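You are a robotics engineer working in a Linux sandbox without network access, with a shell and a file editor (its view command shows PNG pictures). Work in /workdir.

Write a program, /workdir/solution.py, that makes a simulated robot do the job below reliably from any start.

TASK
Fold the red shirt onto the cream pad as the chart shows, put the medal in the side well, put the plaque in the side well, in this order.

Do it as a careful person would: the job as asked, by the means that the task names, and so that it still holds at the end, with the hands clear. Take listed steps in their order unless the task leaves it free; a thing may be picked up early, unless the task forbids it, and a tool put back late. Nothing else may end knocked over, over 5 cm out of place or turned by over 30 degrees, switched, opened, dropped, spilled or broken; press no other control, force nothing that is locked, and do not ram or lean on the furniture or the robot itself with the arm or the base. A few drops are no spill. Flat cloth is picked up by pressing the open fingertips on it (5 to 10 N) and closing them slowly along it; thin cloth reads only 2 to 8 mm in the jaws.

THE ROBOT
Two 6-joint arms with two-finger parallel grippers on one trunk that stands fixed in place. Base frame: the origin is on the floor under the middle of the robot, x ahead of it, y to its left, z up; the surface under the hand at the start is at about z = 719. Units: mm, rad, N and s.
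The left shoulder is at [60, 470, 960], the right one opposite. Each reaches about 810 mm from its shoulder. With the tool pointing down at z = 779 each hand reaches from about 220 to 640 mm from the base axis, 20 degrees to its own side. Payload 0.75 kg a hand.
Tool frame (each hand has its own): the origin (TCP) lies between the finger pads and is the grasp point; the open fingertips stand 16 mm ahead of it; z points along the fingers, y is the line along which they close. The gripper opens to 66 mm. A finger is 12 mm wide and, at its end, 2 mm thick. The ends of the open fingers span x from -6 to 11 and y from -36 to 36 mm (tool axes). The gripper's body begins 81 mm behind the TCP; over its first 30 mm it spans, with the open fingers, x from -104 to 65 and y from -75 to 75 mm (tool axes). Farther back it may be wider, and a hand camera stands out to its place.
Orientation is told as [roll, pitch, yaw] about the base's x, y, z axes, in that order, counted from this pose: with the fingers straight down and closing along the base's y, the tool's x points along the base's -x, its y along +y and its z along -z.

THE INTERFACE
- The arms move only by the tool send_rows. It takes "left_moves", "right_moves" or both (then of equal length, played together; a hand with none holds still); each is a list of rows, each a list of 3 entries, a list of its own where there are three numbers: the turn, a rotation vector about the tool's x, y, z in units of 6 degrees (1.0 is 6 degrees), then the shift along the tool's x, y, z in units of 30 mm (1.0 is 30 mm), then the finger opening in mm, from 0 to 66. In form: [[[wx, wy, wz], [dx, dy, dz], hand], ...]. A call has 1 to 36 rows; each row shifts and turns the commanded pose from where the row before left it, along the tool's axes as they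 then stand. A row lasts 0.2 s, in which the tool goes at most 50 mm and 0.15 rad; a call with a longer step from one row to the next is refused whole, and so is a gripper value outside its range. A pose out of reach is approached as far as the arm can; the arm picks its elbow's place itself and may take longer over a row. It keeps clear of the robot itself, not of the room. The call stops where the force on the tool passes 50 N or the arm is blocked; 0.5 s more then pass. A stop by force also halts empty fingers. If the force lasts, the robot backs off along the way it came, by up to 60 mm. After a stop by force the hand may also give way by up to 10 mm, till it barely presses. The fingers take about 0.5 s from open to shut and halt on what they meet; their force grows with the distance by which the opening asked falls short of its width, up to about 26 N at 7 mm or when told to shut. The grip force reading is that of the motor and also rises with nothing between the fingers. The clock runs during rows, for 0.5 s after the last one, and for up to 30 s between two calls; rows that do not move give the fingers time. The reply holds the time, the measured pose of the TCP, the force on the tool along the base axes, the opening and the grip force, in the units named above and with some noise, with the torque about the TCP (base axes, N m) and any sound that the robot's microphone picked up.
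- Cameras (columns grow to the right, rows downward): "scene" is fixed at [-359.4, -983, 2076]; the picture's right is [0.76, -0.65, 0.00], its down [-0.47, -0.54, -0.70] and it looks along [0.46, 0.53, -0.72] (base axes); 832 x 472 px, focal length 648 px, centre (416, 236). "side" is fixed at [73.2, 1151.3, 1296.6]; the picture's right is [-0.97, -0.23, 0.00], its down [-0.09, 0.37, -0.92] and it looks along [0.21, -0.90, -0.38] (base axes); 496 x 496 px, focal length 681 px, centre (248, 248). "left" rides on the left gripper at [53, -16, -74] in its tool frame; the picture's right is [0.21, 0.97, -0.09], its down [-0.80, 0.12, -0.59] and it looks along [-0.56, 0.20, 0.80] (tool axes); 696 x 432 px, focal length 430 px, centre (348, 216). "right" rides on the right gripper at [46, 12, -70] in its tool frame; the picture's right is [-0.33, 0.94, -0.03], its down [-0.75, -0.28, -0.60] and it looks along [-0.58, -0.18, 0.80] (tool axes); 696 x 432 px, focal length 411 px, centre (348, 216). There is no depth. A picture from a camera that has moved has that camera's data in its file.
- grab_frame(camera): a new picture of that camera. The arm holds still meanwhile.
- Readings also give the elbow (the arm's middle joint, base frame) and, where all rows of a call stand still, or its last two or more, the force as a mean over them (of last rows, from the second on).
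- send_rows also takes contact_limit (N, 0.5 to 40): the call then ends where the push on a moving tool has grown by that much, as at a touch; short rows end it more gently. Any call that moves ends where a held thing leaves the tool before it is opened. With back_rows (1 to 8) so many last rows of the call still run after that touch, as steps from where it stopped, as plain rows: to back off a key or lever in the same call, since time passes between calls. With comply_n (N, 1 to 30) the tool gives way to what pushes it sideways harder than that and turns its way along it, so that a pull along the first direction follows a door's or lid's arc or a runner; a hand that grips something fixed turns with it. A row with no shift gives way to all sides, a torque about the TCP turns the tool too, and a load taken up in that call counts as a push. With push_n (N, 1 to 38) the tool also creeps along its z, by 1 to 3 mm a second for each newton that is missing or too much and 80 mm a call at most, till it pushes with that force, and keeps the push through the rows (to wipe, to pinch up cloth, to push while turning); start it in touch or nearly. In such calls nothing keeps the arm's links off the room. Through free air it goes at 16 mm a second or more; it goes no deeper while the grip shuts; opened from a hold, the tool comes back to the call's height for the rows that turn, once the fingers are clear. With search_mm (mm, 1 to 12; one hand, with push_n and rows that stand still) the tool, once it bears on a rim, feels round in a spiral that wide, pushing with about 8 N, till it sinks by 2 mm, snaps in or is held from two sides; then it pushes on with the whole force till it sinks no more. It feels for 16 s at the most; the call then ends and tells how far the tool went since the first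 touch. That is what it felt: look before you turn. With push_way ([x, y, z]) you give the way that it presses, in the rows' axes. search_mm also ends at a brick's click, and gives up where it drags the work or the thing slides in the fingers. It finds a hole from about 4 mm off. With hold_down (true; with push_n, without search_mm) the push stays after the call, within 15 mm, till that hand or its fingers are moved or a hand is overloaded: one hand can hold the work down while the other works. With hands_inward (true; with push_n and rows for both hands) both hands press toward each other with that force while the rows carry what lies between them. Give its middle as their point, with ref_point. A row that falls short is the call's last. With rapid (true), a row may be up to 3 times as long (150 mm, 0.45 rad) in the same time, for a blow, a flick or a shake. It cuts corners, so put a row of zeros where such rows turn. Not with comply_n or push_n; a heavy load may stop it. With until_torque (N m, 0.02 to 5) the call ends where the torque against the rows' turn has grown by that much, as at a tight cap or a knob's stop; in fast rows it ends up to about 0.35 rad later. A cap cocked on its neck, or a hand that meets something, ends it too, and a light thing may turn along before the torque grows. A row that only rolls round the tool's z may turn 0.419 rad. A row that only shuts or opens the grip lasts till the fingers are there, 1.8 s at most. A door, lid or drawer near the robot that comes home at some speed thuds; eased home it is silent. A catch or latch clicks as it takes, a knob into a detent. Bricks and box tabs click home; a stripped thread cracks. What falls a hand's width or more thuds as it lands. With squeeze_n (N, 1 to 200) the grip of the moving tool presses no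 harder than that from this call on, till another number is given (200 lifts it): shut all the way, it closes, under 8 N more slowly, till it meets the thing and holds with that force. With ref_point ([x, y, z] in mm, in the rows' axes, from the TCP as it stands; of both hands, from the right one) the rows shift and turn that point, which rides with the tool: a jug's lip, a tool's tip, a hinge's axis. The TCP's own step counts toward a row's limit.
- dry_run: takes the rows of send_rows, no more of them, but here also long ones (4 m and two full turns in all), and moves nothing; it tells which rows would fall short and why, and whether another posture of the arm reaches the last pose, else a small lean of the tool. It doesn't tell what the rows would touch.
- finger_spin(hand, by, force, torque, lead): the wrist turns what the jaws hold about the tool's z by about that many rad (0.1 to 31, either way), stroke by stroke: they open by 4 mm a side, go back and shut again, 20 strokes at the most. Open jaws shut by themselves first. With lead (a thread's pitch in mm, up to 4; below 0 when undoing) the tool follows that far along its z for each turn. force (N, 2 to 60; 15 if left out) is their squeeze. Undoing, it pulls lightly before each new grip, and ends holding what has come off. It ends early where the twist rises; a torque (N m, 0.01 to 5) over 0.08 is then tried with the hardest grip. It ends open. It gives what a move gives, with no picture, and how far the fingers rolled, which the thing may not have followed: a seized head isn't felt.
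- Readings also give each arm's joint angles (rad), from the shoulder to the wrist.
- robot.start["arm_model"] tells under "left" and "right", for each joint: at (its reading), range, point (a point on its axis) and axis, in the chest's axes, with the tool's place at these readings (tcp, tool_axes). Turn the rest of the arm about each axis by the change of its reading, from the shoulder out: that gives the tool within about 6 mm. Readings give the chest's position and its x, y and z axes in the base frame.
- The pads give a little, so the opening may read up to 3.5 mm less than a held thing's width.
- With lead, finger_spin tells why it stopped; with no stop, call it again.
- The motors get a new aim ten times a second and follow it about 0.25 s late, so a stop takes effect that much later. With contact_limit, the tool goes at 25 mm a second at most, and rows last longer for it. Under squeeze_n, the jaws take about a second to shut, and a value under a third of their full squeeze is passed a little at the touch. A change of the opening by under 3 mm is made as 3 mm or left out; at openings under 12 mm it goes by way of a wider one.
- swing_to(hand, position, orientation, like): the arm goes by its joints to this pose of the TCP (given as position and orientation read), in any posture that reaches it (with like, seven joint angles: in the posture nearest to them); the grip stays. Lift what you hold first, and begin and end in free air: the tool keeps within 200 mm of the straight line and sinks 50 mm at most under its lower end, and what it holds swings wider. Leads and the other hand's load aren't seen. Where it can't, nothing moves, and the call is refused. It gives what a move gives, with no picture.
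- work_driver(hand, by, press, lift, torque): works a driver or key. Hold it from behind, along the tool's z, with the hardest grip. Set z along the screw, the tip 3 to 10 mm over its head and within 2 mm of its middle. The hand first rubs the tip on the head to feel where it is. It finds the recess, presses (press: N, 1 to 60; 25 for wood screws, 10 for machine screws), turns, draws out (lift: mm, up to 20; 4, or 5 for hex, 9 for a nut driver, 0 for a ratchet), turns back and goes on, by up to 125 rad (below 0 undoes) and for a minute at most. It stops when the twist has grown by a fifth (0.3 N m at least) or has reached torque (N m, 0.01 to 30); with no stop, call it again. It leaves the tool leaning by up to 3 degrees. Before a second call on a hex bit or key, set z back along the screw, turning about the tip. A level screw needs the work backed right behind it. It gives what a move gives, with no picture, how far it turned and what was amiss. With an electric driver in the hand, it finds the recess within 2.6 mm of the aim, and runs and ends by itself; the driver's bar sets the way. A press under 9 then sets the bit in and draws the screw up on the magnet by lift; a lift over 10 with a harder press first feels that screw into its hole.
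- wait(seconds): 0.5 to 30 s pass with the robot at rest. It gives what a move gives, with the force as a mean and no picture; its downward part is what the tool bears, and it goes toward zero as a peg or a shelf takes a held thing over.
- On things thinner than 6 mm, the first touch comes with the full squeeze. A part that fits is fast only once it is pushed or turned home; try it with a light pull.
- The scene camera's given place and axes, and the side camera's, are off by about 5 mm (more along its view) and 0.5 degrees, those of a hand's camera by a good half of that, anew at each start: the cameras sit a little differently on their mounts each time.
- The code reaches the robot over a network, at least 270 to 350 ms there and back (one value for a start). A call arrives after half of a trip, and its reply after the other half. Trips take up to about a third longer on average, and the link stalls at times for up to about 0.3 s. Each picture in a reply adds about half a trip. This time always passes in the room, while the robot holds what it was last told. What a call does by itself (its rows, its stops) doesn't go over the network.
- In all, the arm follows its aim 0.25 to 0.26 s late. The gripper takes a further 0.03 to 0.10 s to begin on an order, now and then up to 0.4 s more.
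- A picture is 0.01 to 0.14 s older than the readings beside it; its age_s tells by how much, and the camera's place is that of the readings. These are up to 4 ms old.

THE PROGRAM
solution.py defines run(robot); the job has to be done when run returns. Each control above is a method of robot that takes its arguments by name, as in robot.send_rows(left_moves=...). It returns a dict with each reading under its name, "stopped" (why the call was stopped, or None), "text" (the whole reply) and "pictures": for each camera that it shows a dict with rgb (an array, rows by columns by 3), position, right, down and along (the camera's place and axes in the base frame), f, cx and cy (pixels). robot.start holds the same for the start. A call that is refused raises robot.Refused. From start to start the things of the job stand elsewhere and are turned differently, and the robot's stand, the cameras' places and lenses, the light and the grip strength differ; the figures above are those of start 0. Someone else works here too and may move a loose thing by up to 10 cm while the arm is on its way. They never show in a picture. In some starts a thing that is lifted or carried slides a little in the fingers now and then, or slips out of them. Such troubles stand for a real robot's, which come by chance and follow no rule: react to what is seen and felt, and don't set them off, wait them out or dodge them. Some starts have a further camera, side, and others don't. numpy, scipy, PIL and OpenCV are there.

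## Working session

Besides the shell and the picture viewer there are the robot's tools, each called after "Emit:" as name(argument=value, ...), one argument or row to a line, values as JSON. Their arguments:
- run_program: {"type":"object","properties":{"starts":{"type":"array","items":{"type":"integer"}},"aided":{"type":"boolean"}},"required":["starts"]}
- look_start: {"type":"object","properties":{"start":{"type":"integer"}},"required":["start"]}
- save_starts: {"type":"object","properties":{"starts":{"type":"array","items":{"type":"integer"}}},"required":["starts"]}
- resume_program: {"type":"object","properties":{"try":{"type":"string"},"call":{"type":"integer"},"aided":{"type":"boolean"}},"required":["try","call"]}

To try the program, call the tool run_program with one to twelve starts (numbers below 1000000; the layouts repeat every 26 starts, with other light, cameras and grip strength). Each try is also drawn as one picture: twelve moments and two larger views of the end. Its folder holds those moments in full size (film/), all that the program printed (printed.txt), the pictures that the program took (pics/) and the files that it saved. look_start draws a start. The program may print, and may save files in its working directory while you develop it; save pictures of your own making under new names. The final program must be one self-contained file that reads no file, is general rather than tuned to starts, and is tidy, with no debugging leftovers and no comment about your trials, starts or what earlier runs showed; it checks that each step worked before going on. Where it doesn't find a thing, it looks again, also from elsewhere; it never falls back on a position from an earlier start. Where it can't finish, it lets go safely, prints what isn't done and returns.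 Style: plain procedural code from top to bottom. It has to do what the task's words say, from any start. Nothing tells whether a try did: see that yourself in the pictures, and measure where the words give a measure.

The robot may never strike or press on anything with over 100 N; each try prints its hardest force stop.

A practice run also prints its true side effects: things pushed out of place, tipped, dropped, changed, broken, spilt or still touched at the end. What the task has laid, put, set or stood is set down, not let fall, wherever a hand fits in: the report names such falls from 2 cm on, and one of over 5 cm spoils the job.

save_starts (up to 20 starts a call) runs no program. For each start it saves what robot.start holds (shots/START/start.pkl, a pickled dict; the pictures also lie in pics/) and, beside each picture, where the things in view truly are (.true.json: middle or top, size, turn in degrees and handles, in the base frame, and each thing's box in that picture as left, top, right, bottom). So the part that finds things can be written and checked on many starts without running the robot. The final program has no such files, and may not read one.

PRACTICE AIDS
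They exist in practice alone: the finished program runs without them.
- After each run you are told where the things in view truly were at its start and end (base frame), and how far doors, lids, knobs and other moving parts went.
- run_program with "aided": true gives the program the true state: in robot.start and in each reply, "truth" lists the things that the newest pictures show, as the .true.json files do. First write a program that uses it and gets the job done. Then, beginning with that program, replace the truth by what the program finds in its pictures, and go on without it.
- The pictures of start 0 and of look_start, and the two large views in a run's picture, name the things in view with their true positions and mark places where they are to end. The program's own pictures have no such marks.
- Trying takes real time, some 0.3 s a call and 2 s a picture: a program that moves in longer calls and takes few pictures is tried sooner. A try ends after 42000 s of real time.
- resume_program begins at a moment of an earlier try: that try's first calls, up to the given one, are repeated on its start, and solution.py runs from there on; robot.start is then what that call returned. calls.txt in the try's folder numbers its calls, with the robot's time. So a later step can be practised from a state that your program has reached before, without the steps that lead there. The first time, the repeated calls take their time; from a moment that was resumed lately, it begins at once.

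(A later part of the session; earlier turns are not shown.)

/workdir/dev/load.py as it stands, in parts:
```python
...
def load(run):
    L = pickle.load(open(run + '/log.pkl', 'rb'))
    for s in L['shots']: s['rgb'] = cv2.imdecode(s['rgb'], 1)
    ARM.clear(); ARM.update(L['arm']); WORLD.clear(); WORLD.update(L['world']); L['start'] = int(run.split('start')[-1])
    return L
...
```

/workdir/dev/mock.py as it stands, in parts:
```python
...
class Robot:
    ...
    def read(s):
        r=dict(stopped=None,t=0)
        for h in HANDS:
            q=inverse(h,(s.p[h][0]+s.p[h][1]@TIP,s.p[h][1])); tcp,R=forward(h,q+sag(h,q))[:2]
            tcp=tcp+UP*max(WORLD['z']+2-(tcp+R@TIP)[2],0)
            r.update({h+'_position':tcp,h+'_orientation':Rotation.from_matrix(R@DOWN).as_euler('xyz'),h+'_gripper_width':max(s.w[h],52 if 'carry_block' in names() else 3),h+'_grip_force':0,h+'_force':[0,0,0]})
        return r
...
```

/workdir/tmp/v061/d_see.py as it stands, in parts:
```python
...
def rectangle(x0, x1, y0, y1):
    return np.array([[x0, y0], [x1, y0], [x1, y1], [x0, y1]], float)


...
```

Emit:
run_program(
  starts=[1040,1069,1098,1127,1156,1185,1214,1243,1272,1297,1325,1346],
)

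```text
start 1040: the program ran to its end; ended at 514 s after 265 calls; force stops 0; side effects: none; picture: runs/062_start1040/film.png
truly, at the start (base frame, mm): red shirt middle [338.0, -97.0, 741.0], its own corners (two of the hem, then the upper outer ends) [[286.0, -117.0, 722.0], [342.0, -92.0, 721.0], [366.0, -161.0, 720.0], [302.0, 21.0, 721.0]], the middle of its top edge [386.0, -65.0, 721.0], 22% lying open; medal middle [260.0, -348.0, 728.0], turned -116.0 degrees; side well top [426.0, 289.0, 725.0], turned -94.0 degrees; plaque middle [420.0, -305.0, 728.0], turned 114.0 degrees; spray bottle middle [517.0, -772.0, 994.0], turned -54.0 degrees; folding chart middle [847.0, -248.0, 852.0], turned -98.0 degrees
truly, at the end (base frame, mm): red shirt middle [434.0, 447.0, 748.0], its own corners (two of the hem, then the upper outer ends) [[543.0, 479.0, 747.0], [551.0, 428.0, 747.0], [452.0, 506.0, 746.0], [449.0, 392.0, 753.0]], the middle of its top edge [530.0, 444.0, 745.0], 27% lying open; medal middle [480.0, 277.0, 734.0], turned -5.0 degrees; side well top [426.0, 287.0, 725.0], turned -94.0 degrees; plaque middle [382.0, 288.0, 734.0], turned 86.0 degrees; pad middle [437.0, 440.0, 733.0]; shadow box middle [434.0, 397.0, 735.0], turned -94.0 degrees; spray bottle middle [517.0, -772.0, 994.0], turned -54.0 degrees
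The shirt is 210 by 177 mm, 9 mm off the middle and 4 degrees askew; it sticks out by 5 mm at most.

start 1069: the program ran to its end; ended at 503 s after 255 calls; force stops 0; side effects: none; picture: runs/062_start1069/film.png
truly, at the start (base frame, mm): red shirt middle [360.0, -196.0, 749.0], its own corners (two of the hem, then the upper outer ends) [[306.0, -208.0, 730.0], [366.0, -191.0, 729.0], [379.0, -263.0, 729.0], [342.0, -74.0, 729.0]], the middle of its top edge [413.0, -171.0, 729.0], 22% lying open; medal middle [348.0, -421.0, 736.0], turned -106.0 degrees; side well top [385.0, 168.0, 733.0], turned -92.0 degrees; plaque middle [464.0, -389.0, 736.0], turned -51.0 degrees; shadow box middle [389.0, 278.0, 743.0], turned -92.0 degrees; pad middle [391.0, 321.0, 741.0]
truly, at the end (base frame, mm): red shirt middle [392.0, 334.0, 757.0], its own corners (two of the hem, then the upper outer ends) [[491.0, 372.0, 755.0], [493.0, 335.0, 753.0], [376.0, 377.0, 756.0], [407.0, 265.0, 759.0]], the middle of its top edge [493.0, 320.0, 760.0], 25% lying open; medal middle [434.0, 170.0, 742.0], turned -3.0 degrees; side well top [384.0, 171.0, 733.0], turned -93.0 degrees; plaque middle [340.0, 174.0, 742.0], turned -93.0 degrees; pad middle [391.0, 325.0, 741.0]; shadow box middle [389.0, 282.0, 743.0], turned -93.0 degrees; large picture frame middle [674.0, 390.0, 735.0], turned 94.0 degrees; grey frame glass middle [674.0, 390.0, 734.0], turned 94.0 degrees; spotted backing board middle [674.0, 390.0, 732.0], turned 94.0 degrees
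truly, parts that move: white frame strut turns from 0 (shut) to 38 (open) degrees: 38.4 at the start, 38.4 to 38.4 on the way, 38.4 at the end; spray bottle trigger turns from 0 (shut) to 20 (open) degrees: -0 at the start, -0 to -0 on the way, -0 at the end
The shirt is 207 by 176 mm, 12 mm off the middle and 5 degrees askew; it sticks out by 14 mm at most.

start 1098: the program ran to its end; ended at 523 s after 270 calls; force stops 0; side effects: none; picture: runs/062_start1098/film.png
truly, at the start (base frame, mm): red shirt middle [445.0, 117.0, 748.0], its own corners (two of the hem, then the upper outer ends) [[394.0, 96.0, 729.0], [450.0, 122.0, 728.0], [475.0, 53.0, 727.0], [407.0, 234.0, 727.0]], the middle of its top edge [493.0, 150.0, 728.0], 22% lying open; medal middle [609.0, -136.0, 736.0], turned -73.0 degrees; side well top [348.0, 410.0, 732.0], turned -85.0 degrees; plaque middle [501.0, -168.0, 734.0], turned 25.0 degrees; shadow box middle [339.0, 520.0, 742.0], turned -85.0 degrees
truly, at the end (base frame, mm): red shirt middle [331.0, 566.0, 756.0], its own corners (two of the hem, then the upper outer ends) [[423.0, 597.0, 755.0], [437.0, 555.0, 751.0], [330.0, 627.0, 753.0], [353.0, 542.0, 757.0]], the middle of its top edge [439.0, 552.0, 761.0], 26% lying open; medal middle [393.0, 414.0, 742.0], turned -176.0 degrees; side well top [346.0, 410.0, 732.0], turned -86.0 degrees; plaque middle [298.0, 408.0, 740.0], turned -86.0 degrees; shadow box middle [337.0, 520.0, 742.0], turned -86.0 degrees; pad middle [334.0, 563.0, 740.0]
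truly, parts that move: spray bottle trigger turns from 0 (shut) to 20 (open) degrees: -0 at the start, -0 to -0 on the way, -0 at the end; white frame strut turns from 0 (shut) to 38 (open) degrees: 38.4 at the start, 38.4 to 38.4 on the way, 38.4 at the end
The shirt is 207 by 179 mm, 2 mm off the middle and 1 degrees askew; it sticks out by 18 mm at most.
Not done: folding the shirt as neatly as the chart shows.

start 1127: the program ran to its end; ended at 524 s after 272 calls; force stops 0; side effects: none; picture: runs/062_start1127/film.png
truly, at the start (base frame, mm): red shirt middle [448.0, 23.0, 733.0], its own corners (two of the hem, then the upper outer ends) [[412.0, -20.0, 714.0], [449.0, 30.0, 712.0], [504.0, -19.0, 712.0], [359.0, 108.0, 712.0]], the middle of its top edge [474.0, 74.0, 713.0], 22% lying open; medal middle [394.0, -269.0, 721.0], turned -99.0 degrees; side well top [452.0, 256.0, 717.0], turned -86.0 degrees; plaque middle [561.0, -321.0, 719.0], turned 158.0 degrees; shadow box middle [443.0, 366.0, 727.0], turned -86.0 degrees
truly, at the end (base frame, mm): red shirt middle [440.0, 408.0, 739.0], its own corners (two of the hem, then the upper outer ends) [[539.0, 459.0, 737.0], [541.0, 418.0, 736.0], [462.0, 475.0, 738.0], [442.0, 378.0, 741.0]], the middle of its top edge [542.0, 407.0, 741.0], 26% lying open; medal middle [506.0, 266.0, 727.0], turned 5.0 degrees; side well top [452.0, 256.0, 717.0], turned -86.0 degrees; plaque middle [403.0, 255.0, 725.0], turned 94.0 degrees; pad middle [439.0, 410.0, 725.0]; shadow box middle [443.0, 366.0, 727.0], turned -86.0 degrees
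truly, parts that move: white frame strut turns from 0 (shut) to 38 (open) degrees: 38.4 at the start, 38.4 to 38.4 on the way, 38.4 at the end; spray bottle trigger turns from 0 (shut) to 20 (open) degrees: -0 at the start, -0 to -0 on the way, -0 at the end
The shirt is 203 by 178 mm, 5 mm off the middle and 1 degrees askew; it sticks out by 13 mm at most.

start 1156: the program ran to its end; ended at 536 s after 271 calls; force stops 0; side effects: none; picture: runs/062_start1156/film.png
truly, at the start (base frame, mm): red shirt middle [414.0, 35.0, 749.0], its own corners (two of the hem, then the upper outer ends) [[363.0, 13.0, 730.0], [419.0, 41.0, 729.0], [446.0, -28.0, 729.0], [373.0, 151.0, 729.0]], the middle of its top edge [461.0, 69.0, 729.0], 22% lying open; medal middle [425.0, -251.0, 736.0], turned -93.0 degrees; side well top [476.0, 341.0, 734.0], turned -100.0 degrees; plaque middle [254.0, -218.0, 736.0], turned -84.0 degrees; shadow box middle [495.0, 449.0, 744.0], turned -100.0 degrees
truly, at the end (base frame, mm): red shirt middle [492.0, 500.0, 759.0], its own corners (two of the hem, then the upper outer ends) [[597.0, 517.0, 756.0], [592.0, 447.0, 765.0], [481.0, 512.0, 752.0], [499.0, 447.0, 766.0]], the middle of its top edge [594.0, 466.0, 763.0], 27% lying open; medal middle [524.0, 331.0, 742.0], turned -10.0 degrees; side well top [476.0, 341.0, 734.0], turned -100.0 degrees; plaque middle [427.0, 351.0, 742.0], turned -100.0 degrees; spray bottle middle [504.0, -678.0, 1002.0], turned -57.0 degrees; shadow box middle [495.0, 450.0, 744.0], turned -100.0 degrees; pad middle [502.0, 493.0, 742.0]
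truly, parts that move: white frame strut turns from 0 (shut) to 38 (open) degrees: 38.4 at the start, 38.4 to 38.4 on the way, 38.4 at the end
The shirt is 211 by 181 mm, 12 mm off the middle and 1 degrees askew; it sticks out by 10 mm at most.

start 1185: the program ran to its end; ended at 516 s after 261 calls; force stops 0; side effects: none; picture: runs/062_start1185/film.png
truly, at the start (base frame, mm): red shirt middle [347.0, -97.0, 732.0], its own corners (two of the hem, then the upper outer ends) [[296.0, -119.0, 713.0], [351.0, -92.0, 712.0], [378.0, -160.0, 711.0], [308.0, 19.0, 712.0]], the middle of its top edge [394.0, -64.0, 712.0], 22% lying open; medal middle [306.0, -320.0, 720.0], turned -64.0 degrees; side well top [366.0, 268.0, 716.0], turned -99.0 degrees; plaque middle [422.0, -371.0, 718.0], turned 28.0 degrees; shadow box middle [384.0, 377.0, 726.0], turned -99.0 degrees; pad middle [391.0, 419.0, 724.0]; spray bottle middle [614.0, -792.0, 985.0], turned 7.0 degrees
truly, at the end (base frame, mm): red shirt middle [376.0, 431.0, 740.0], its own corners (two of the hem, then the upper outer ends) [[503.0, 435.0, 740.0], [493.0, 410.0, 743.0], [404.0, 477.0, 737.0], [365.0, 373.0, 743.0]], the middle of its top edge [461.0, 422.0, 744.0], 27% lying open; medal middle [416.0, 266.0, 726.0], turned -9.0 degrees; side well top [365.0, 269.0, 716.0], turned -99.0 degrees; plaque middle [313.0, 279.0, 724.0], turned 80.0 degrees; pad middle [390.0, 421.0, 724.0]; shadow box middle [383.0, 378.0, 726.0], turned -99.0 degrees
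truly, parts that move: white frame strut turns from 0 (shut) to 38 (open) degrees: 38.4 at the start, 38.4 to 38.4 on the way, 38.4 at the end
The shirt is 229 by 180 mm, 8 mm off the middle and 0 degrees askew; it sticks out by 8 mm at most.

start 1214: the program ran to its end; ended at 555 s after 274 calls; force stops 0; side effects: none; picture: runs/062_start1214/film.png
truly, at the start (base frame, mm): red shirt middle [459.0, 51.0, 742.0], its own corners (two of the hem, then the upper outer ends) [[407.0, 31.0, 723.0], [463.0, 57.0, 721.0], [487.0, -13.0, 721.0], [423.0, 169.0, 721.0]], the middle of its top edge [507.0, 83.0, 722.0], 22% lying open; medal middle [453.0, -220.0, 729.0], turned -133.0 degrees; side well top [437.0, 300.0, 726.0], turned -82.0 degrees; plaque middle [556.0, -277.0, 729.0], turned 9.0 degrees
truly, at the end (base frame, mm): red shirt middle [411.0, 454.0, 749.0], its own corners (two of the hem, then the upper outer ends) [[517.0, 486.0, 754.0], [533.0, 452.0, 752.0], [414.0, 514.0, 747.0], [431.0, 421.0, 750.0]], the middle of its top edge [504.0, 460.0, 745.0], 25% lying open; medal middle [487.0, 306.0, 735.0], turned -82.0 degrees; side well top [437.0, 300.0, 726.0], turned -82.0 degrees; plaque middle [391.0, 294.0, 735.0], turned -83.0 degrees; pad middle [416.0, 452.0, 734.0]; shadow box middle [422.0, 410.0, 736.0], turned -82.0 degrees
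truly, parts that move: spray bottle trigger turns from 0 (shut) to 20 (open) degrees: -0 at the start, -0 to -0 on the way, -0 at the end
The shirt is 210 by 168 mm, 4 mm off the middle and 0 degrees askew; it sticks out by 10 mm at most.

start 1243: the program ran to its end; ended at 510 s after 254 calls; force stops 0; side effects: none; picture: runs/062_start1243/film.png
truly, at the start (base frame, mm): red shirt middle [364.0, -192.0, 746.0], its own corners (two of the hem, then the upper outer ends) [[308.0, -191.0, 727.0], [370.0, -188.0, 726.0], [367.0, -262.0, 725.0], [373.0, -69.0, 725.0]], the middle of its top edge [420.0, -180.0, 726.0], 22% lying open; medal middle [275.0, -448.0, 734.0], turned -125.0 degrees; side well top [423.0, 246.0, 730.0], turned -100.0 degrees; plaque middle [399.0, -482.0, 732.0], turned -171.0 degrees
truly, at the end (base frame, mm): red shirt middle [457.0, 399.0, 752.0], its own corners (two of the hem, then the upper outer ends) [[547.0, 406.0, 751.0], [547.0, 339.0, 753.0], [492.0, 443.0, 751.0], [489.0, 347.0, 756.0]], the middle of its top edge [557.0, 375.0, 748.0], 26% lying open; medal middle [472.0, 237.0, 740.0], turned -9.0 degrees; side well top [423.0, 246.0, 730.0], turned -100.0 degrees; plaque middle [376.0, 253.0, 738.0], turned -100.0 degrees; pad middle [448.0, 397.0, 738.0]; shadow box middle [441.0, 354.0, 740.0], turned -100.0 degrees
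truly, parts that move: white frame strut turns from 0 (shut) to 38 (open) degrees: 38.4 at the start, 38.4 to 38.4 on the way, 38.4 at the end
The shirt is 203 by 180 mm, 11 mm off the middle and 4 degrees askew; it sticks out by 11 mm at most.

start 1272: the program ran to its end; ended at 523 s after 269 calls; force stops 0; side effects: none; picture: runs/062_start1272/film.png
truly, at the start (base frame, mm): red shirt middle [517.0, 45.0, 735.0], its own corners (two of the hem, then the upper outer ends) [[466.0, 22.0, 716.0], [521.0, 51.0, 715.0], [549.0, -17.0, 715.0], [473.0, 160.0, 715.0]], the middle of its top edge [563.0, 80.0, 715.0], 22% lying open; medal middle [389.0, -242.0, 722.0], turned -114.0 degrees; side well top [562.0, 307.0, 719.0], turned -93.0 degrees; plaque middle [538.0, -277.0, 722.0], turned -96.0 degrees
truly, at the end (base frame, mm): red shirt middle [564.0, 462.0, 744.0], its own corners (two of the hem, then the upper outer ends) [[689.0, 494.0, 750.0], [675.0, 451.0, 747.0], [567.0, 502.0, 740.0], [555.0, 434.0, 744.0]], the middle of its top edge [647.0, 456.0, 745.0], 26% lying open; medal middle [617.0, 305.0, 728.0], turned -93.0 degrees; side well top [562.0, 306.0, 719.0], turned -93.0 degrees; plaque middle [522.0, 305.0, 728.0], turned -94.0 degrees; pad middle [569.0, 459.0, 727.0]; shadow box middle [567.0, 416.0, 729.0], turned -93.0 degrees
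truly, parts that move: spray bottle trigger turns from 0 (shut) to 20 (open) degrees: -0 at the start, -0 to -0 on the way, -0 at the end; white frame strut turns from 0 (shut) to 38 (open) degrees: 38.5 at the start, 38.5 to 38.5 on the way, 38.5 at the end
The shirt is 223 by 170 mm, 6 mm off the middle and 2 degrees askew; it sticks out by 7 mm at most.

start 1297: the program ran to its end; ended at 570 s after 284 calls; force stops 0; side effects: none; picture: runs/062_start1297/film.png
truly, at the start (base frame, mm): red shirt middle [425.0, -92.0, 740.0], its own corners (two of the hem, then the upper outer ends) [[373.0, -113.0, 721.0], [429.0, -87.0, 720.0], [454.0, -156.0, 720.0], [387.0, 25.0, 720.0]], the middle of its top edge [472.0, -60.0, 720.0], 22% lying open; medal middle [405.0, -309.0, 728.0], turned -74.0 degrees; side well top [394.0, 248.0, 725.0], turned -77.0 degrees; plaque middle [514.0, -296.0, 727.0], turned -66.0 degrees; shadow box middle [370.0, 356.0, 735.0], turned -77.0 degrees; pad middle [360.0, 398.0, 733.0]
truly, at the end (base frame, mm): red shirt middle [351.0, 406.0, 749.0], its own corners (two of the hem, then the upper outer ends) [[451.0, 457.0, 748.0], [476.0, 393.0, 752.0], [352.0, 474.0, 748.0], [364.0, 380.0, 749.0]], the middle of its top edge [444.0, 422.0, 752.0], 27% lying open; medal middle [441.0, 261.0, 734.0], turned 13.0 degrees; side well top [394.0, 249.0, 725.0], turned -77.0 degrees; plaque middle [350.0, 240.0, 733.0], turned 104.0 degrees; pad middle [360.0, 398.0, 733.0]; shadow box middle [370.0, 357.0, 735.0], turned -77.0 degrees; large picture frame middle [631.0, 515.0, 726.0], turned 102.0 degrees; grey frame glass middle [631.0, 515.0, 725.0], turned 102.0 degrees; spotted backing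 board middle [631.0, 515.0, 723.0], turned 102.0 degrees
truly, parts that move: spray bottle trigger turns from 0 (shut) to 20 (open) degrees: -0 at the start, -0 to -0 on the way, -0 at the end
The shirt is 211 by 178 mm, 9 mm off the middle and 1 degrees askew; it sticks out by 12 mm at most.

start 1325: the program ran to its end; ended at 522 s after 259 calls; force stops 0; side effects: none; picture: runs/062_start1325/film.png
truly, at the start (base frame, mm): red shirt middle [360.0, -56.0, 742.0], its own corners (two of the hem, then the upper outer ends) [[312.0, -83.0, 723.0], [364.0, -50.0, 721.0], [398.0, -115.0, 721.0], [308.0, 55.0, 721.0]], the middle of its top edge [403.0, -17.0, 722.0], 22% lying open; medal middle [331.0, -306.0, 730.0], turned -104.0 degrees; side well top [437.0, 274.0, 726.0], turned -108.0 degrees; plaque middle [408.0, -311.0, 729.0], turned 161.0 degrees
truly, at the end (base frame, mm): red shirt middle [480.0, 425.0, 749.0], its own corners (two of the hem, then the upper outer ends) [[589.0, 418.0, 748.0], [588.0, 381.0, 750.0], [510.0, 479.0, 747.0], [484.0, 375.0, 751.0]], the middle of its top edge [571.0, 392.0, 747.0], 26% lying open; medal middle [484.0, 256.0, 736.0], turned -107.0 degrees; side well top [434.0, 273.0, 726.0], turned -108.0 degrees; plaque middle [394.0, 288.0, 735.0], turned 72.0 degrees; pad middle [481.0, 418.0, 734.0]; shadow box middle [468.0, 378.0, 736.0], turned -108.0 degrees; spray bottle trigger middle [558.0, -786.0, 1085.0], turned to -0.0 degrees (shut 0.0, open 20.0)
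truly, parts that move: spray bottle trigger turns from 0 (shut) to 20 (open) degrees: -0 at the start, -0 to -0 on the way, -0 at the end; white frame strut turns from 0 (shut) to 38 (open) degrees: 38.4 at the start, 38.4 to 38.4 on the way, 38.4 at the end
The shirt is 213 by 170 mm, 6 mm off the middle and 2 degrees askew; it sticks out by 9 mm at most.

start 1346: the program ran to its end; ended at 570 s after 287 calls; force stops 0; side effects: none; picture: runs/062_start1346/film.png
truly, at the start (base frame, mm): red shirt middle [392.0, -164.0, 735.0], its own corners (two of the hem, then the upper outer ends) [[336.0, -162.0, 716.0], [398.0, -161.0, 715.0], [392.0, -234.0, 714.0], [406.0, -42.0, 715.0]], the middle of its top edge [449.0, -155.0, 715.0], 22% lying open; medal middle [351.0, -366.0, 722.0], turned -94.0 degrees; side well top [519.0, 235.0, 719.0], turned -101.0 degrees; plaque middle [482.0, -394.0, 721.0], turned 78.0 degrees
truly, at the end (base frame, mm): red shirt middle [538.0, 381.0, 742.0], its own corners (two of the hem, then the upper outer ends) [[665.0, 444.0, 745.0], [644.0, 362.0, 741.0], [580.0, 416.0, 736.0], [530.0, 352.0, 743.0]], the middle of its top edge [627.0, 346.0, 742.0], 28% lying open; medal middle [566.0, 228.0, 728.0], turned -10.0 degrees; side well top [515.0, 236.0, 719.0], turned -101.0 degrees; plaque middle [471.0, 246.0, 727.0], turned 76.0 degrees; pad middle [544.0, 386.0, 727.0]; shadow box middle [536.0, 344.0, 729.0], turned -101.0 degrees; spray bottle trigger middle [499.0, -798.0, 1078.0], turned to -0.0 degrees (shut 0.0, open 20.0)
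truly, parts that move: spray bottle trigger turns from 0 (shut) to 20 (open) degrees: -0 at the start, -0 to -0 on the way, -0 at the end; white frame strut turns from 0 (shut) to 38 (open) degrees: 38.4 at the start, 38.4 to 38.4 on the way, 38.4 at the end
The shirt is 209 by 184 mm, 4 mm off the middle and 4 degrees askew; it sticks out by 17 mm at most.
Not done: folding the shirt as neatly as the chart shows.
Carrying the medal: a move was stopped in row 9 (right hand): the held thing left the tool; the commanded pose is now the measured one
Carrying the medal: a move was stopped in row 17 (right hand): the held thing left the tool; the commanded pose is now the measured one
```

```bash
cd /workdir && ls runs/062_start1098 runs/062_start1098/film; ls runs/062_start1098/pics | tail -50 | tr '\n' ' '; tail -75 runs/062_start1098/calls.txt | cut -c1-100 | head -30
```

```text
runs/062_start1098:
calls.txt
film
film.png
pics
printed.txt
solution.py

runs/062_start1098/film:
00_0s.png
01_26s.png
02_61s.png
03_85s.png
04_112s.png
05_141s.png
06_178s.png
07_223s.png
08_278s.png
09_346s.png
10_437s.png
11_523s.png
208_right.json 208_right.png 213_right.json 213_right.png 220_right.json 220_right.png 222_right.json 222_right.png 224_left.json 224_left.png 227_left.json 227_left.png 229_right.json 229_right.png 231_right.json 231_right.png 234_left.json 234_left.png 243_left.json 243_left.png 250_left.json 250_left.png 252_right.json 252_right.png 255_right.json 255_right.png 264_left.json 264_left.png 266_left.json 266_left.png 269_left.json 269_left.png 271_left.json 271_left.png 280_left.json 280_left.png 283_right.json 283_right.png 285_right.json 285_right.png 294_left.json 294_left.png 297_left.json 297_left.png 299_left.json 299_left.png 301_left.json 301_left.png 311_left.json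 311_left.png 196 356.1 s send_rows
197 359.1 s send_rows
198 359.4 s grab_frame
199 361.3 s send_rows
200 362.5 s send_rows
201 368.7 s send_rows
202 375.4 s send_rows
203 379.0 s send_rows
204 381.2 s send_rows
205 383.4 s send_rows
206 383.6 s grab_frame
207 386.1 s send_rows
208 392.7 s send_rows
209 399.3 s send_rows
210 404.7 s send_rows
211 406.5 s send_rows
212 406.8 s grab_frame
213 409.6 s send_rows
214 409.9 s grab_frame
215 413.7 s send_rows
216 414.0 s grab_frame
217 415.9 s send_rows
218 417.1 s send_rows
219 419.1 s send_rows
220 423.5 s send_rows
221 424.6 s send_rows
222 425.8 s send_rows
223 427.3 s send_rows
224 430.4 s send_rows
225 430.7 s grab_frame
```

View /workdir/runs/062_start1098/film.png

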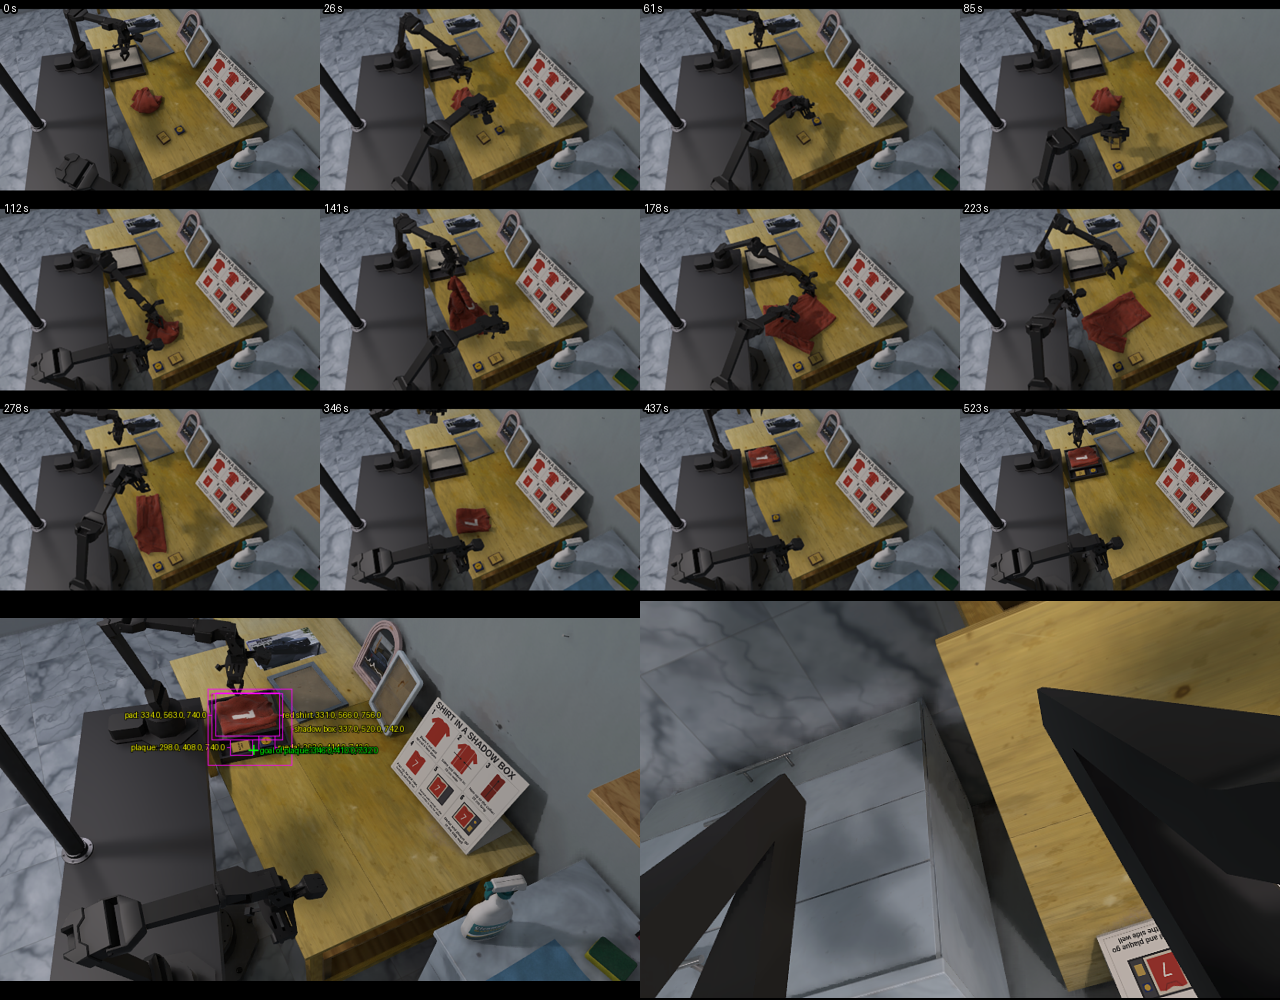

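```bash
cd /workdir && cat runs/062_start1098/pics/250_left.json | head -c 700; cat > dev/fin.py <<'EOF'
# close-ups of the shirt on the pad in runs of the clean program
import glob,sys,json,cv2,numpy as np
ims=[]; K=int(sys.argv[2]) if len(sys.argv)>2 else 1
for r in sorted(glob.glob('/workdir/runs/'+sys.argv[1]+'*')):
    got=[]
    for f in sorted(glob.glob(r+'/pics/*_left.png')):
        c=json.load(open(f[:-3]+'json')); p=np.array(c['position']); A=np.array([c['right'],c['down'],c['along']])
        if int(f.split('/')[-1][:3])<150 or p[2]<1050: continue
        ray=A.T@[0,-.12,1]; g=p+ray*(755-p[2])/ray[2]
        if g[1]<270: continue
        X,Y=np.meshgrid(np.arange(230,-230,-1.),np.arange(230,-230,-1.),indexing='ij'); P=(np.dstack([X+g[0],Y+g[1],0*X+755])-p)@A.T
        im=cv2.remap(cv2.imread(f),(P[...,:2]/P[...,2:]*c['f']+[c['cx'],c['cy']]).astype(np.float32),None,cv2.INTER_LINEAR)
        m=(im[...,2]>1.7*im[...,1].astype(float)+5).astype(np.uint8)
        if m[160:300,160:300].mean()<.5: continue
        n,l,s,ce=cv2.connectedComponentsWithStats(m); k=1+s[1:,4].argmax(); (cx,cy),wh,a=cv2.minAreaRect(np.argwhere(l==k)[:,::-1].astype(np.float32)); a=(a+45)%90-45
        M=cv2.getRotationMatrix2D((cx,cy),a,1); M[:,2]+=[150-cx,150-cy]; o=cv2.warpAffine(im,M,(340,300)); o=(255*np.clip(o/np.percentile(o,98),0,1)**.85).astype(np.uint8)
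        cv2.rectangle(o,(60,40),(240,260),(255,255,0)); cv2.putText(o,r.split('start')[-1]+' #'+f.split('/')[-1][:3],(3,15),0,.5,(255,255,0),2); got.append(o)
    if got: ims.append(got[min(K,len(got)-1)])
while len(ims)%4: ims.append(ims[0]*0)
cv2.imwrite('/workdir/tmp/m.png',np.vstack([np.hstack(ims[i:i+4]) for i in range(0,len(ims),4)]))
EOF
python3 dev/fin.py 062
```

```text
{"position": [333.8, 559.6, 1174.6], "right": [-0.9946, -0.0981, 0.0319], "down": [-0.092, 0.9834, 0.1565], "along": [-0.0468, 0.1528, -0.9872], "f": 349.0, "cx": 348.0, "cy": 216.0, "age_s": 0.024}
```

View /workdir/tmp/m.png

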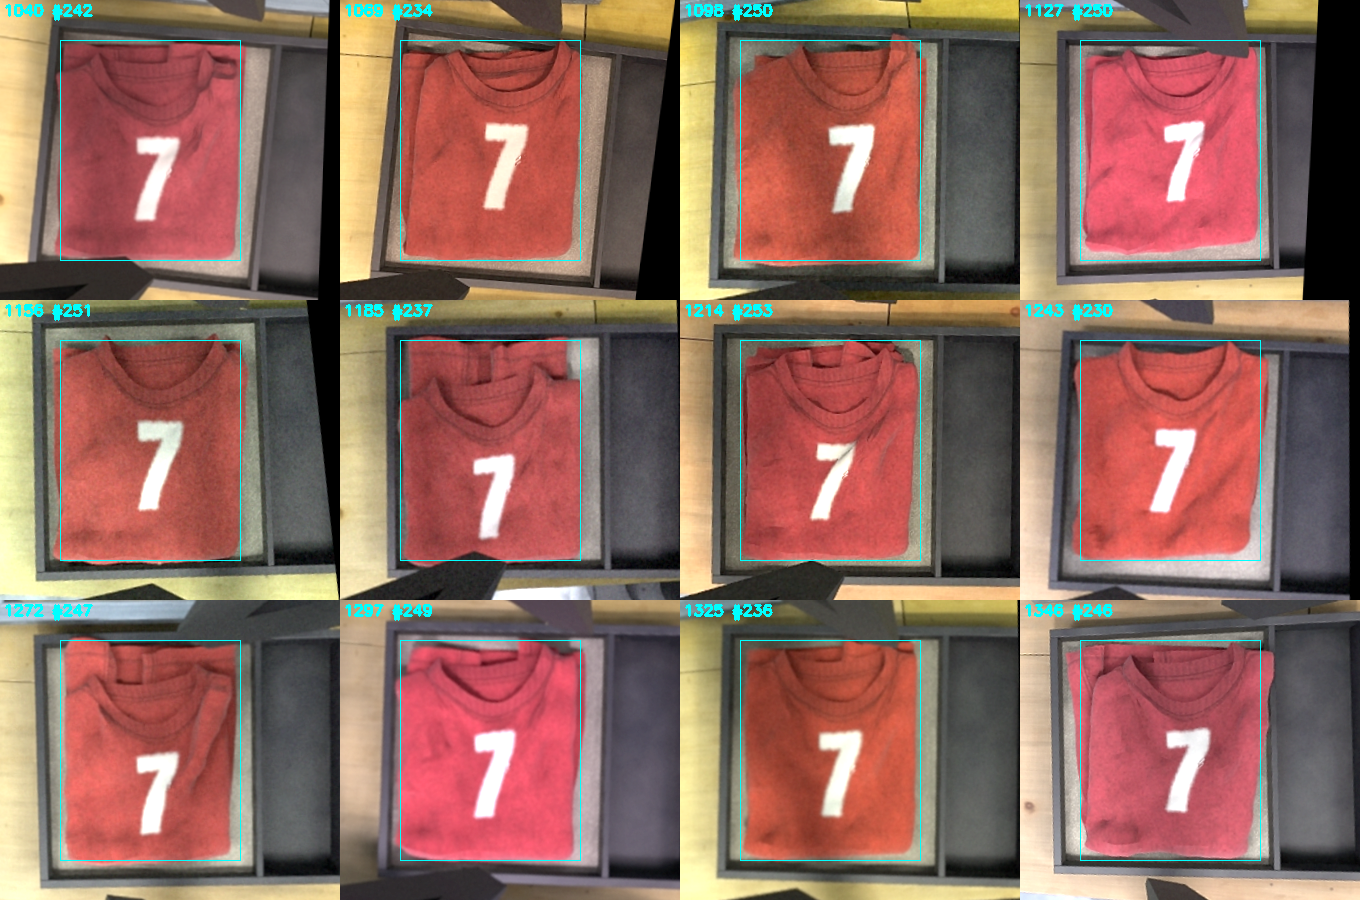

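```bash
cd /workdir && cat dev/u.py; cat > dev/n.py <<'EOF'
import re,glob,sys,itertools,numpy as np
np.set_printoptions(precision=2,suppress=True,linewidth=200)
rows=[]
for r in sorted(sum([glob.glob('/workdir/runs/'+a+'_*') for a in sys.argv[1:]],[])):
    T=open(r+'/out.txt').read()
    if 'onpad' not in T or 'seehem' not in T: continue
    m=re.findall(r'\nhem ([-\d.]+) back ([-\d.]+) height ([-\d.]+) held (\[\[.*?\]\]) (\[\[.*\]\])',T)[-1]
    end,back,h=map(float,m[:3]); held=np.array(eval(m[3])); t1=np.array(eval(m[4]))
    last=lambda k,i=-1: np.array(eval(re.findall('\n'+k+r' .*?(\[\[.*\]\])',T)[i]))
    t0=last('half'); th=last('seehem'); t2=last('square',0); t3=last('packet'); t4=last('onpad')
    f=lambda k:[float(v) for v in k.split()]
    st,size=map(f,re.findall(r'\nhalf \[(.*?)\] \[(.*?)\]',T)[-1]); hd,s0=map(f,re.findall(r'\nheld \[(.*?)\] start \[(.*?)\]',T)[-1])
    l=re.findall(r'\nseehem (.*?)\[\[',T)[-1]; v=f(re.sub(r'[\[\]]',' ',l)); run=int(r.split('/')[-1][:3])
    sx,sy=(min(v[1]-v[0],14),0) if run<60 else (min(v[2],18),min(v[3],28)) if run==60 else (min(v[2],14),min(v[3],30)-3)
    nh=lambda t:t[4,0]-t[:2,0].mean(); ny=lambda t:t[4,1]-t[:2,1].mean()
    L=lambda k,i=-1:f(re.findall('\n'+k+r' \[.*?\] (?:[-\d.e]+ )?\[(.*?)\]',T)[i])[0]
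    rows.append(dict(start=int(r.split('start')[-1]),d=held[0,0]-held[1,0],h=h,N0=t0[4,1],grip=held[:,0].mean()-t0[4,0],w=size[1],px=s0[0],py=s0[1],shoves=T.count('\nsquare')-1,sx=sx,tx=th[:2,0].mean()-v[0],ey=sy-(th[:2,1].mean()-t0[:2,1].mean()),
      nh2=nh(t2),nh3=nh(t3),nh4=nh(t4),L2=L('square',0),L3=L('packet'),L4=L('onpad'),fy=ny(t2)-ny(t0),sh=ny(t3)-ny(t2),tow=ny(t4)-ny(t3),S=ny(t4)-ny(t0)))
D={k:np.array([r[k] for r in rows],float) for k in rows[0]}
print(*['%6s'%k for k in D])
for r in rows: print(*['%6.0f'%v for v in r.values()])
print(*['%6.0f'%v.mean() for v in D.values()]); print(*['%6.1f'%v.std() for v in D.values()])
D['ex']=D['sx']-D['tx']; D['towx']=D['nh4']-D['nh3']; D['shx']=D['nh3']-D['nh2']
for y,c in (('nh2','d h N0 grip w ex sx'),('shx','shoves px py nh2'),('towx','d h N0 w px py nh3 shoves'),('nh4','d h N0 grip w ex px py shoves'),('L4','d h N0 grip w ex px py shoves'),('tow','d h N0 w px py nh3 fy shoves'),('S','d h N0 w px py ey shoves')):
    print(y,'mean %.1f sd %.1f'%(D[y].mean(),D[y].std()))
    for n in (1,2,3):
        res=[]
        for cc in itertools.combinations(c.split(),n):
            A=np.array([D[k] for k in cc]+[np.ones(len(rows))]).T; w=np.linalg.lstsq(A,D[y],rcond=None)[0]; res.append(((A@w-D[y]).std().round(1),cc,w))
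        print('   ',*min(res,key=lambda a:a[0]))
EOF
python3 dev/n.py 059 060 061
```

```text
exec(open('/workdir/dev/load.py').read())
import re
rows=[]
for r in runs(sys.argv[1]):
    T=open(r+'/out.txt').read()
    if 'onpad' not in T: continue
    m=re.findall(r'\nhem ([-\d.]+) back ([-\d.]+) height ([-\d.]+) held (\[\[.*?\]\]) (\[\[.*\]\])',T)[-1]
    end,back,h=map(float,m[:3]); held=np.array(eval(m[3])); t1=np.array(eval(m[4]))
    last=lambda k,i=-1: np.array(eval(re.findall('\n'+k+r' .*?(\[\[.*\]\])',T)[i]))
    t0=last('half'); t2=last('square',0); t3=last('packet'); t4=last('onpad')
    size=[float(v) for v in re.findall(r'\nhalf \[.*?\] \[(.*?)\]',T)[-1].split()]
    nh=lambda t:t[4,0]-t[:2,0].mean(); ny=lambda t:t[4,1]-t[:2,1].mean()
    rows.append([int(r.split('start')[-1]),size[0],nh(t0),held[:,0].mean()-t0[4,0],held[0,0]-held[1,0],h,t1[:2,0].mean()-end,t1[:2,0].mean()-t0[:2,0].mean(),nh(t2),nh(t3),nh(t4),ny(t0),ny(t1),ny(t2),ny(t3),ny(t4)])
R=np.array(rows); print(*['%6s'%n for n in 'start L NH0 g-N gl-gr h hem-e slid NH2 NH3 NH4 Ny0 Ny1 Ny2 Ny3 Ny4'.split()])
for row in R[R[:,5].argsort()]: print(*['%6d'%v for v in row])
print(*['%6d'%v for v in R.mean(0)]); print(*['%6.1f'%v for v in R.std(0)]); print(*['%6.2f'%v for v in np.corrcoef(R.T)[10]])
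np.save('/workdir/tmp/u.npy',R)
 start      d      h     N0   grip      w     px     py shoves     sx     tx     ey    nh2    nh3    nh4     L2     L3     L4     fy     sh    tow      S
   443      9     85     10     20    170    -17   -457      2      8      6     -7     -2     -4     -5    191    193    196    -29     -8     10    -27
   444     35     85     -5     28    166      1   -391      1     14      1    -15    -30     16     20    189    200    207    -38    -13     10    -40
   446      9    128     -7     14    171      0   -422      1     10     15     11    -20    -22    -30    205    207    219     -2     -4     30     24
   449     28     85     -5     19    175     19   -529      1      0      4    -28     -7     -6    -14    199    203    208    -30     -3     14    -18
   453     16     85     -3     17    164      6   -386      1     -2     -4    -20     -2     -3     -8    200    203    210    -42     -2     12    -31
   455     20    106     -6     22    170    -35   -410      2      6      5      2     -8     -8    -17    204    207    214    -11     -6     20      4
   457      8     85     14     25    166     16   -335      1     14     -1     -2      2      4     -6    197    203    212    -22     -4     18     -8
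   459     39     85     16     28    153   -104   -496      2     14      6    -20    -58    -50    -18    189    191    201    -61     -6     22    -46
   461     18    103    -11      8    163    -41   -371      2      4      6    -17     -6    -10     -6    197    201    204     -4     -8      6     -6
   463     17     85      7     18    166     16   -342      1     14     10     18     -8     -5    -12    199    203    214     -6      0     30     23
   466     24    104    -20     18    165   -148   -409      2      6      7      4     -6     -8    -12    199    201    206     -7     -4     24     12
   468     18     88     -9     16    160     -7   -406      1      7      0      0     -6     -8    -15    201    204    209    -22     -2     22     -1
   469     13    102      2     18    163    -16   -423      2     13     -4     -0     -2      0      5    200    201    206    -10     -7     10     -7
   470     23     92    -19     22    162    -19   -381      2     13     -1      0    -35    -29     14    191    191    206    -29     -4     32     -1
   474     21     94      0     20    160     -2   -510      1      1      2     14      3      2    -10    202    204    211      0     -2     32     30
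   475     14     89      4     19    174      4   -529      1     18      8     47    -20     -7     -2    196    202    212     20      4     26     50
   476     13     85     -5     14    170    -19   -437      1     18      5     16    -46    -44     -3    199    199    209     -4     -2     16     10
   477     28     85     -1     17    165    -89   -361      2     -5     -3     16    -16    -14    -26    205    206    215      2     -0     12     14
   479     17     85    -10     14    172      0   -380      1     -1     -4     28      6      7     -6    198    202    203     21     -4     28     46
   484     18    120    -16     17    162    -51   -411      1      9     -8     41     15     15     12    205    205    211     23     -2     25     46
   485     23    112    -15     14    165   -132   -498      1      9      6     20    -43    -12    -16    197    199    210    -29      6     34     10
   489     18     85     -1     14    154      5   -346      1     -3     -3     -1     -6     -8    -18    202    207    212    -10     -2     25     12
   492     26     85      6     18    164   -186   -428      2     11     14      6     -8    -12    -26    196    197    213    -20      0     21      1
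   471     -2     87      9      3    152     16   -294      1     -2     -5     -8     12     10     -1    205    204    209    -25     -1     24     -2
   472     18     90     -3     16    161     16   -453      1     14     -6      2      6     12      2    208    207    207    -18      0     33     14
   473     15    113     -8     14    164    -20   -429      1     -2     -6     -2    -18    -21    -22    200    202    213     -2     -1      8      6
   478     13    125      7     20    164   -191   -517      2     10      7     -4    -29    -28    -31    207    209    219    -28     -6     23    -10
   480     15    115     -4     10    158     -6   -460      1      8      1      4     -6     -7    -13    204    204    209     -6     -4     24     14
   481     27    106     -3     20    165    -34   -427      1      8      9      0    -10    -12    -17    205    203    212     -8     -7     19      4
   482      6     85      1     15    169     10   -399      1     14     11      2    -36      0     -8    192    200    206    -22      0     21     -1
   483     11     85     -5     20    156     13   -332      1     14     -2     -5     -7     -8    -14    202    203    210    -24     -2     21     -5
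   486     12     89     -6     16    169    -63   -422      2     14      1      2    -39    -30      5    199    203    210    -16     -0     26     10
   487     13    112    -16     10    168    -28   -365      2     10     15    -11    -29    -30    -34    207    206    219    -18     -8     27      2
   488     10     85     20     23    169    -65   -350      2     10     -0      2      1      4     -6    195    197    200    -10     -8     23      4
   490     10     85     -6      8    152      9   -303      1     14     -1     -2      2      2      2    197    200    206    -16      1     18      2
   472     17     95     -3     17    164    -33   -412      1      8      3      3    -13     -9    -10    199    202    209    -14     -3     21      4
  13.8    8.1   13.3    9.5    5.3    5.8   56.3   61.2    0.5    6.3    6.2   15.6   17.2   15.1   12.4    5.1    4.1    5.1   16.9    3.7    7.3   21.1
nh2 mean -12.9 sd 17.2
    15.8 ('sx',) [-1.08 -3.92]
    14.6 ('d', 'sx') [-0.74 -1.15  9.31]
    13.7 ('d', 'ex', 'sx') [-0.66  0.86 -1.72  7.81]
shx mean 4.0 sd 11.1
    9.6 ('nh2',) [-0.32 -0.14]
    9.0 ('shoves', 'nh2') [-7.46 -0.37  9.47]
    9.0 ('shoves', 'px', 'nh2') [-7.25  0.   -0.37  9.26]
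towx mean -0.7 sd 14.8
    11.1 ('nh3',) [-0.64 -6.44]
    10.6 ('h', 'nh3') [-0.25 -0.68 17.39]
    10.2 ('h', 'N0', 'nh3') [-0.35 -0.35 -0.69 26.  ]
nh4 mean -9.6 sd 12.4
    8.7 ('ex',) [  1.21 -16.46]
    8.3 ('ex', 'px') [  1.12   0.05 -14.38]
    7.8 ('h', 'N0', 'ex') [-0.28 -0.36  1.13  9.89]
L4 mean 209.3 sd 5.1
    4.4 ('h',) [  0.19 191.6 ]
    4.3 ('h', 'ex') [  0.17  -0.15 194.16]
    4.1 ('h', 'ex', 'shoves') [  0.17  -0.17  -2.32 197.06]
tow mean 21.4 sd 7.3
    7.2 ('h',) [ 0.09 13.26]
    7.1 ('h', 'shoves') [ 0.09 -2.63 16.1 ]
    7.0 ('d', 'px', 'shoves') [-0.1  -0.04 -4.89 28.58]
S mean 3.8 sd 21.1
    10.0 ('ey',) [1.19 0.67]
    9.4 ('N0', 'ey') [-0.38  1.15 -0.19]
    8.7 ('d', 'N0', 'ey') [-0.44 -0.45  1.12  7.23]
```

```bash
cd /workdir && sed -i 's/tx=th\[:2,0\].mean()-v\[0\]/off=size[0]\/2-t0[:2,0].mean(),tx=th[:2,0].mean()-v[0]+size[0]\/2-t0[:2,0].mean()/; s/nh=lambda t:t\[4,0\]-t\[:2,0\].mean();/nh=lambda t:t[4,0]-t[:2,0].mean()-size[0]\/2+t0[:2,0].mean();/' dev/n.py && sed -i "s/('nh4','d h N0 grip w ex px py shoves')/('tx','d h N0 grip w off'),('ex','d h N0 grip w off'),('nh4','d h N0 grip w sx tx px py shoves off')/" dev/n.py && python3 dev/n.py 059 060 061 | awk 'NR<39{print $1,$2,$3,$5,$10,$11,$12,$16,$19} NR>=39' | column -t | sed -n '1,38p;51,62p' | cut -c1-130
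```

```text
bash: column: command not found
```

```bash
cd /workdir && python3 dev/n.py 059 060 061 | awk 'NR<39{print $1,$2,$3,$5,$10,$11,$12,$16,$19} NR>=39' | sed -n '1,38p;51,62p' | cut -c1-130
```

```text
start d h grip sx off tx nh4 L4
443 9 85 20 8 0 6 -5 196
444 35 85 28 14 5 6 15 207
446 9 128 14 10 -0 14 -29 219
449 28 85 19 0 -2 2 -12 208
453 16 85 17 -2 5 1 -12 210
455 20 106 22 6 3 8 -20 214
457 8 85 25 14 7 6 -13 212
459 39 85 28 14 -0 5 -17 201
461 18 103 8 4 -3 3 -2 204
463 17 85 18 14 -0 10 -12 214
466 24 104 18 6 -4 3 -8 206
468 18 88 16 7 6 6 -21 209
469 13 102 18 13 8 4 -3 206
470 23 92 22 13 9 8 6 206
474 21 94 20 1 4 6 -13 211
475 14 89 19 18 2 10 -5 212
476 13 85 14 18 -2 3 -1 209
477 28 85 17 -5 1 -1 -28 215
479 17 85 14 -1 1 -2 -7 203
484 18 120 17 9 6 -2 5 211
485 23 112 14 9 -1 5 -16 210
489 18 85 14 -3 0 -3 -18 212
492 26 85 18 11 -6 8 -20 213
471 -2 87 3 -2 2 -3 -4 209
472 18 90 16 14 5 -1 -3 207
473 15 113 14 -2 3 -3 -25 213
478 13 125 20 10 13 20 -44 219
480 15 115 10 8 -5 -4 -8 209
481 27 106 20 8 0 9 -17 212
482 6 85 15 14 -5 6 -3 206
483 11 85 20 14 7 5 -21 210
486 12 89 16 14 2 3 3 210
487 13 112 10 10 -6 9 -28 219
488 10 85 23 10 4 4 -10 200
490 10 85 8 14 4 3 -2 206
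472 17 95 17 8 2 4 -11 209
13.8 8.1 13.3 5.3 6.3 4.4 5.2 11.6 5.1
tx mean 4.4 sd 5.2
    4.8 ('grip',) [ 0.34 -1.39]
    4.5 ('h', 'grip') [  0.14   0.42 -16.29]
    4.3 ('d', 'h', 'grip') [ -0.18   0.15   0.57 -16.25]
ex mean 3.9 sd 5.9
    5.7 ('h',) [-0.13 16.15]
    5.6 ('d', 'h') [-0.07 -0.13 17.72]
    5.6 ('d', 'h', 'N0') [-0.1  -0.16 -0.1  20.68]
nh4 mean -11.4 sd 11.6
    10.6 ('tx',) [-0.92 -7.33]
    8.4 ('sx', 'tx') [  1.17  -1.62 -13.96]
    8.1 ('sx', 'tx', 'px') [  1.12  -1.46   0.04 -12.97]
```

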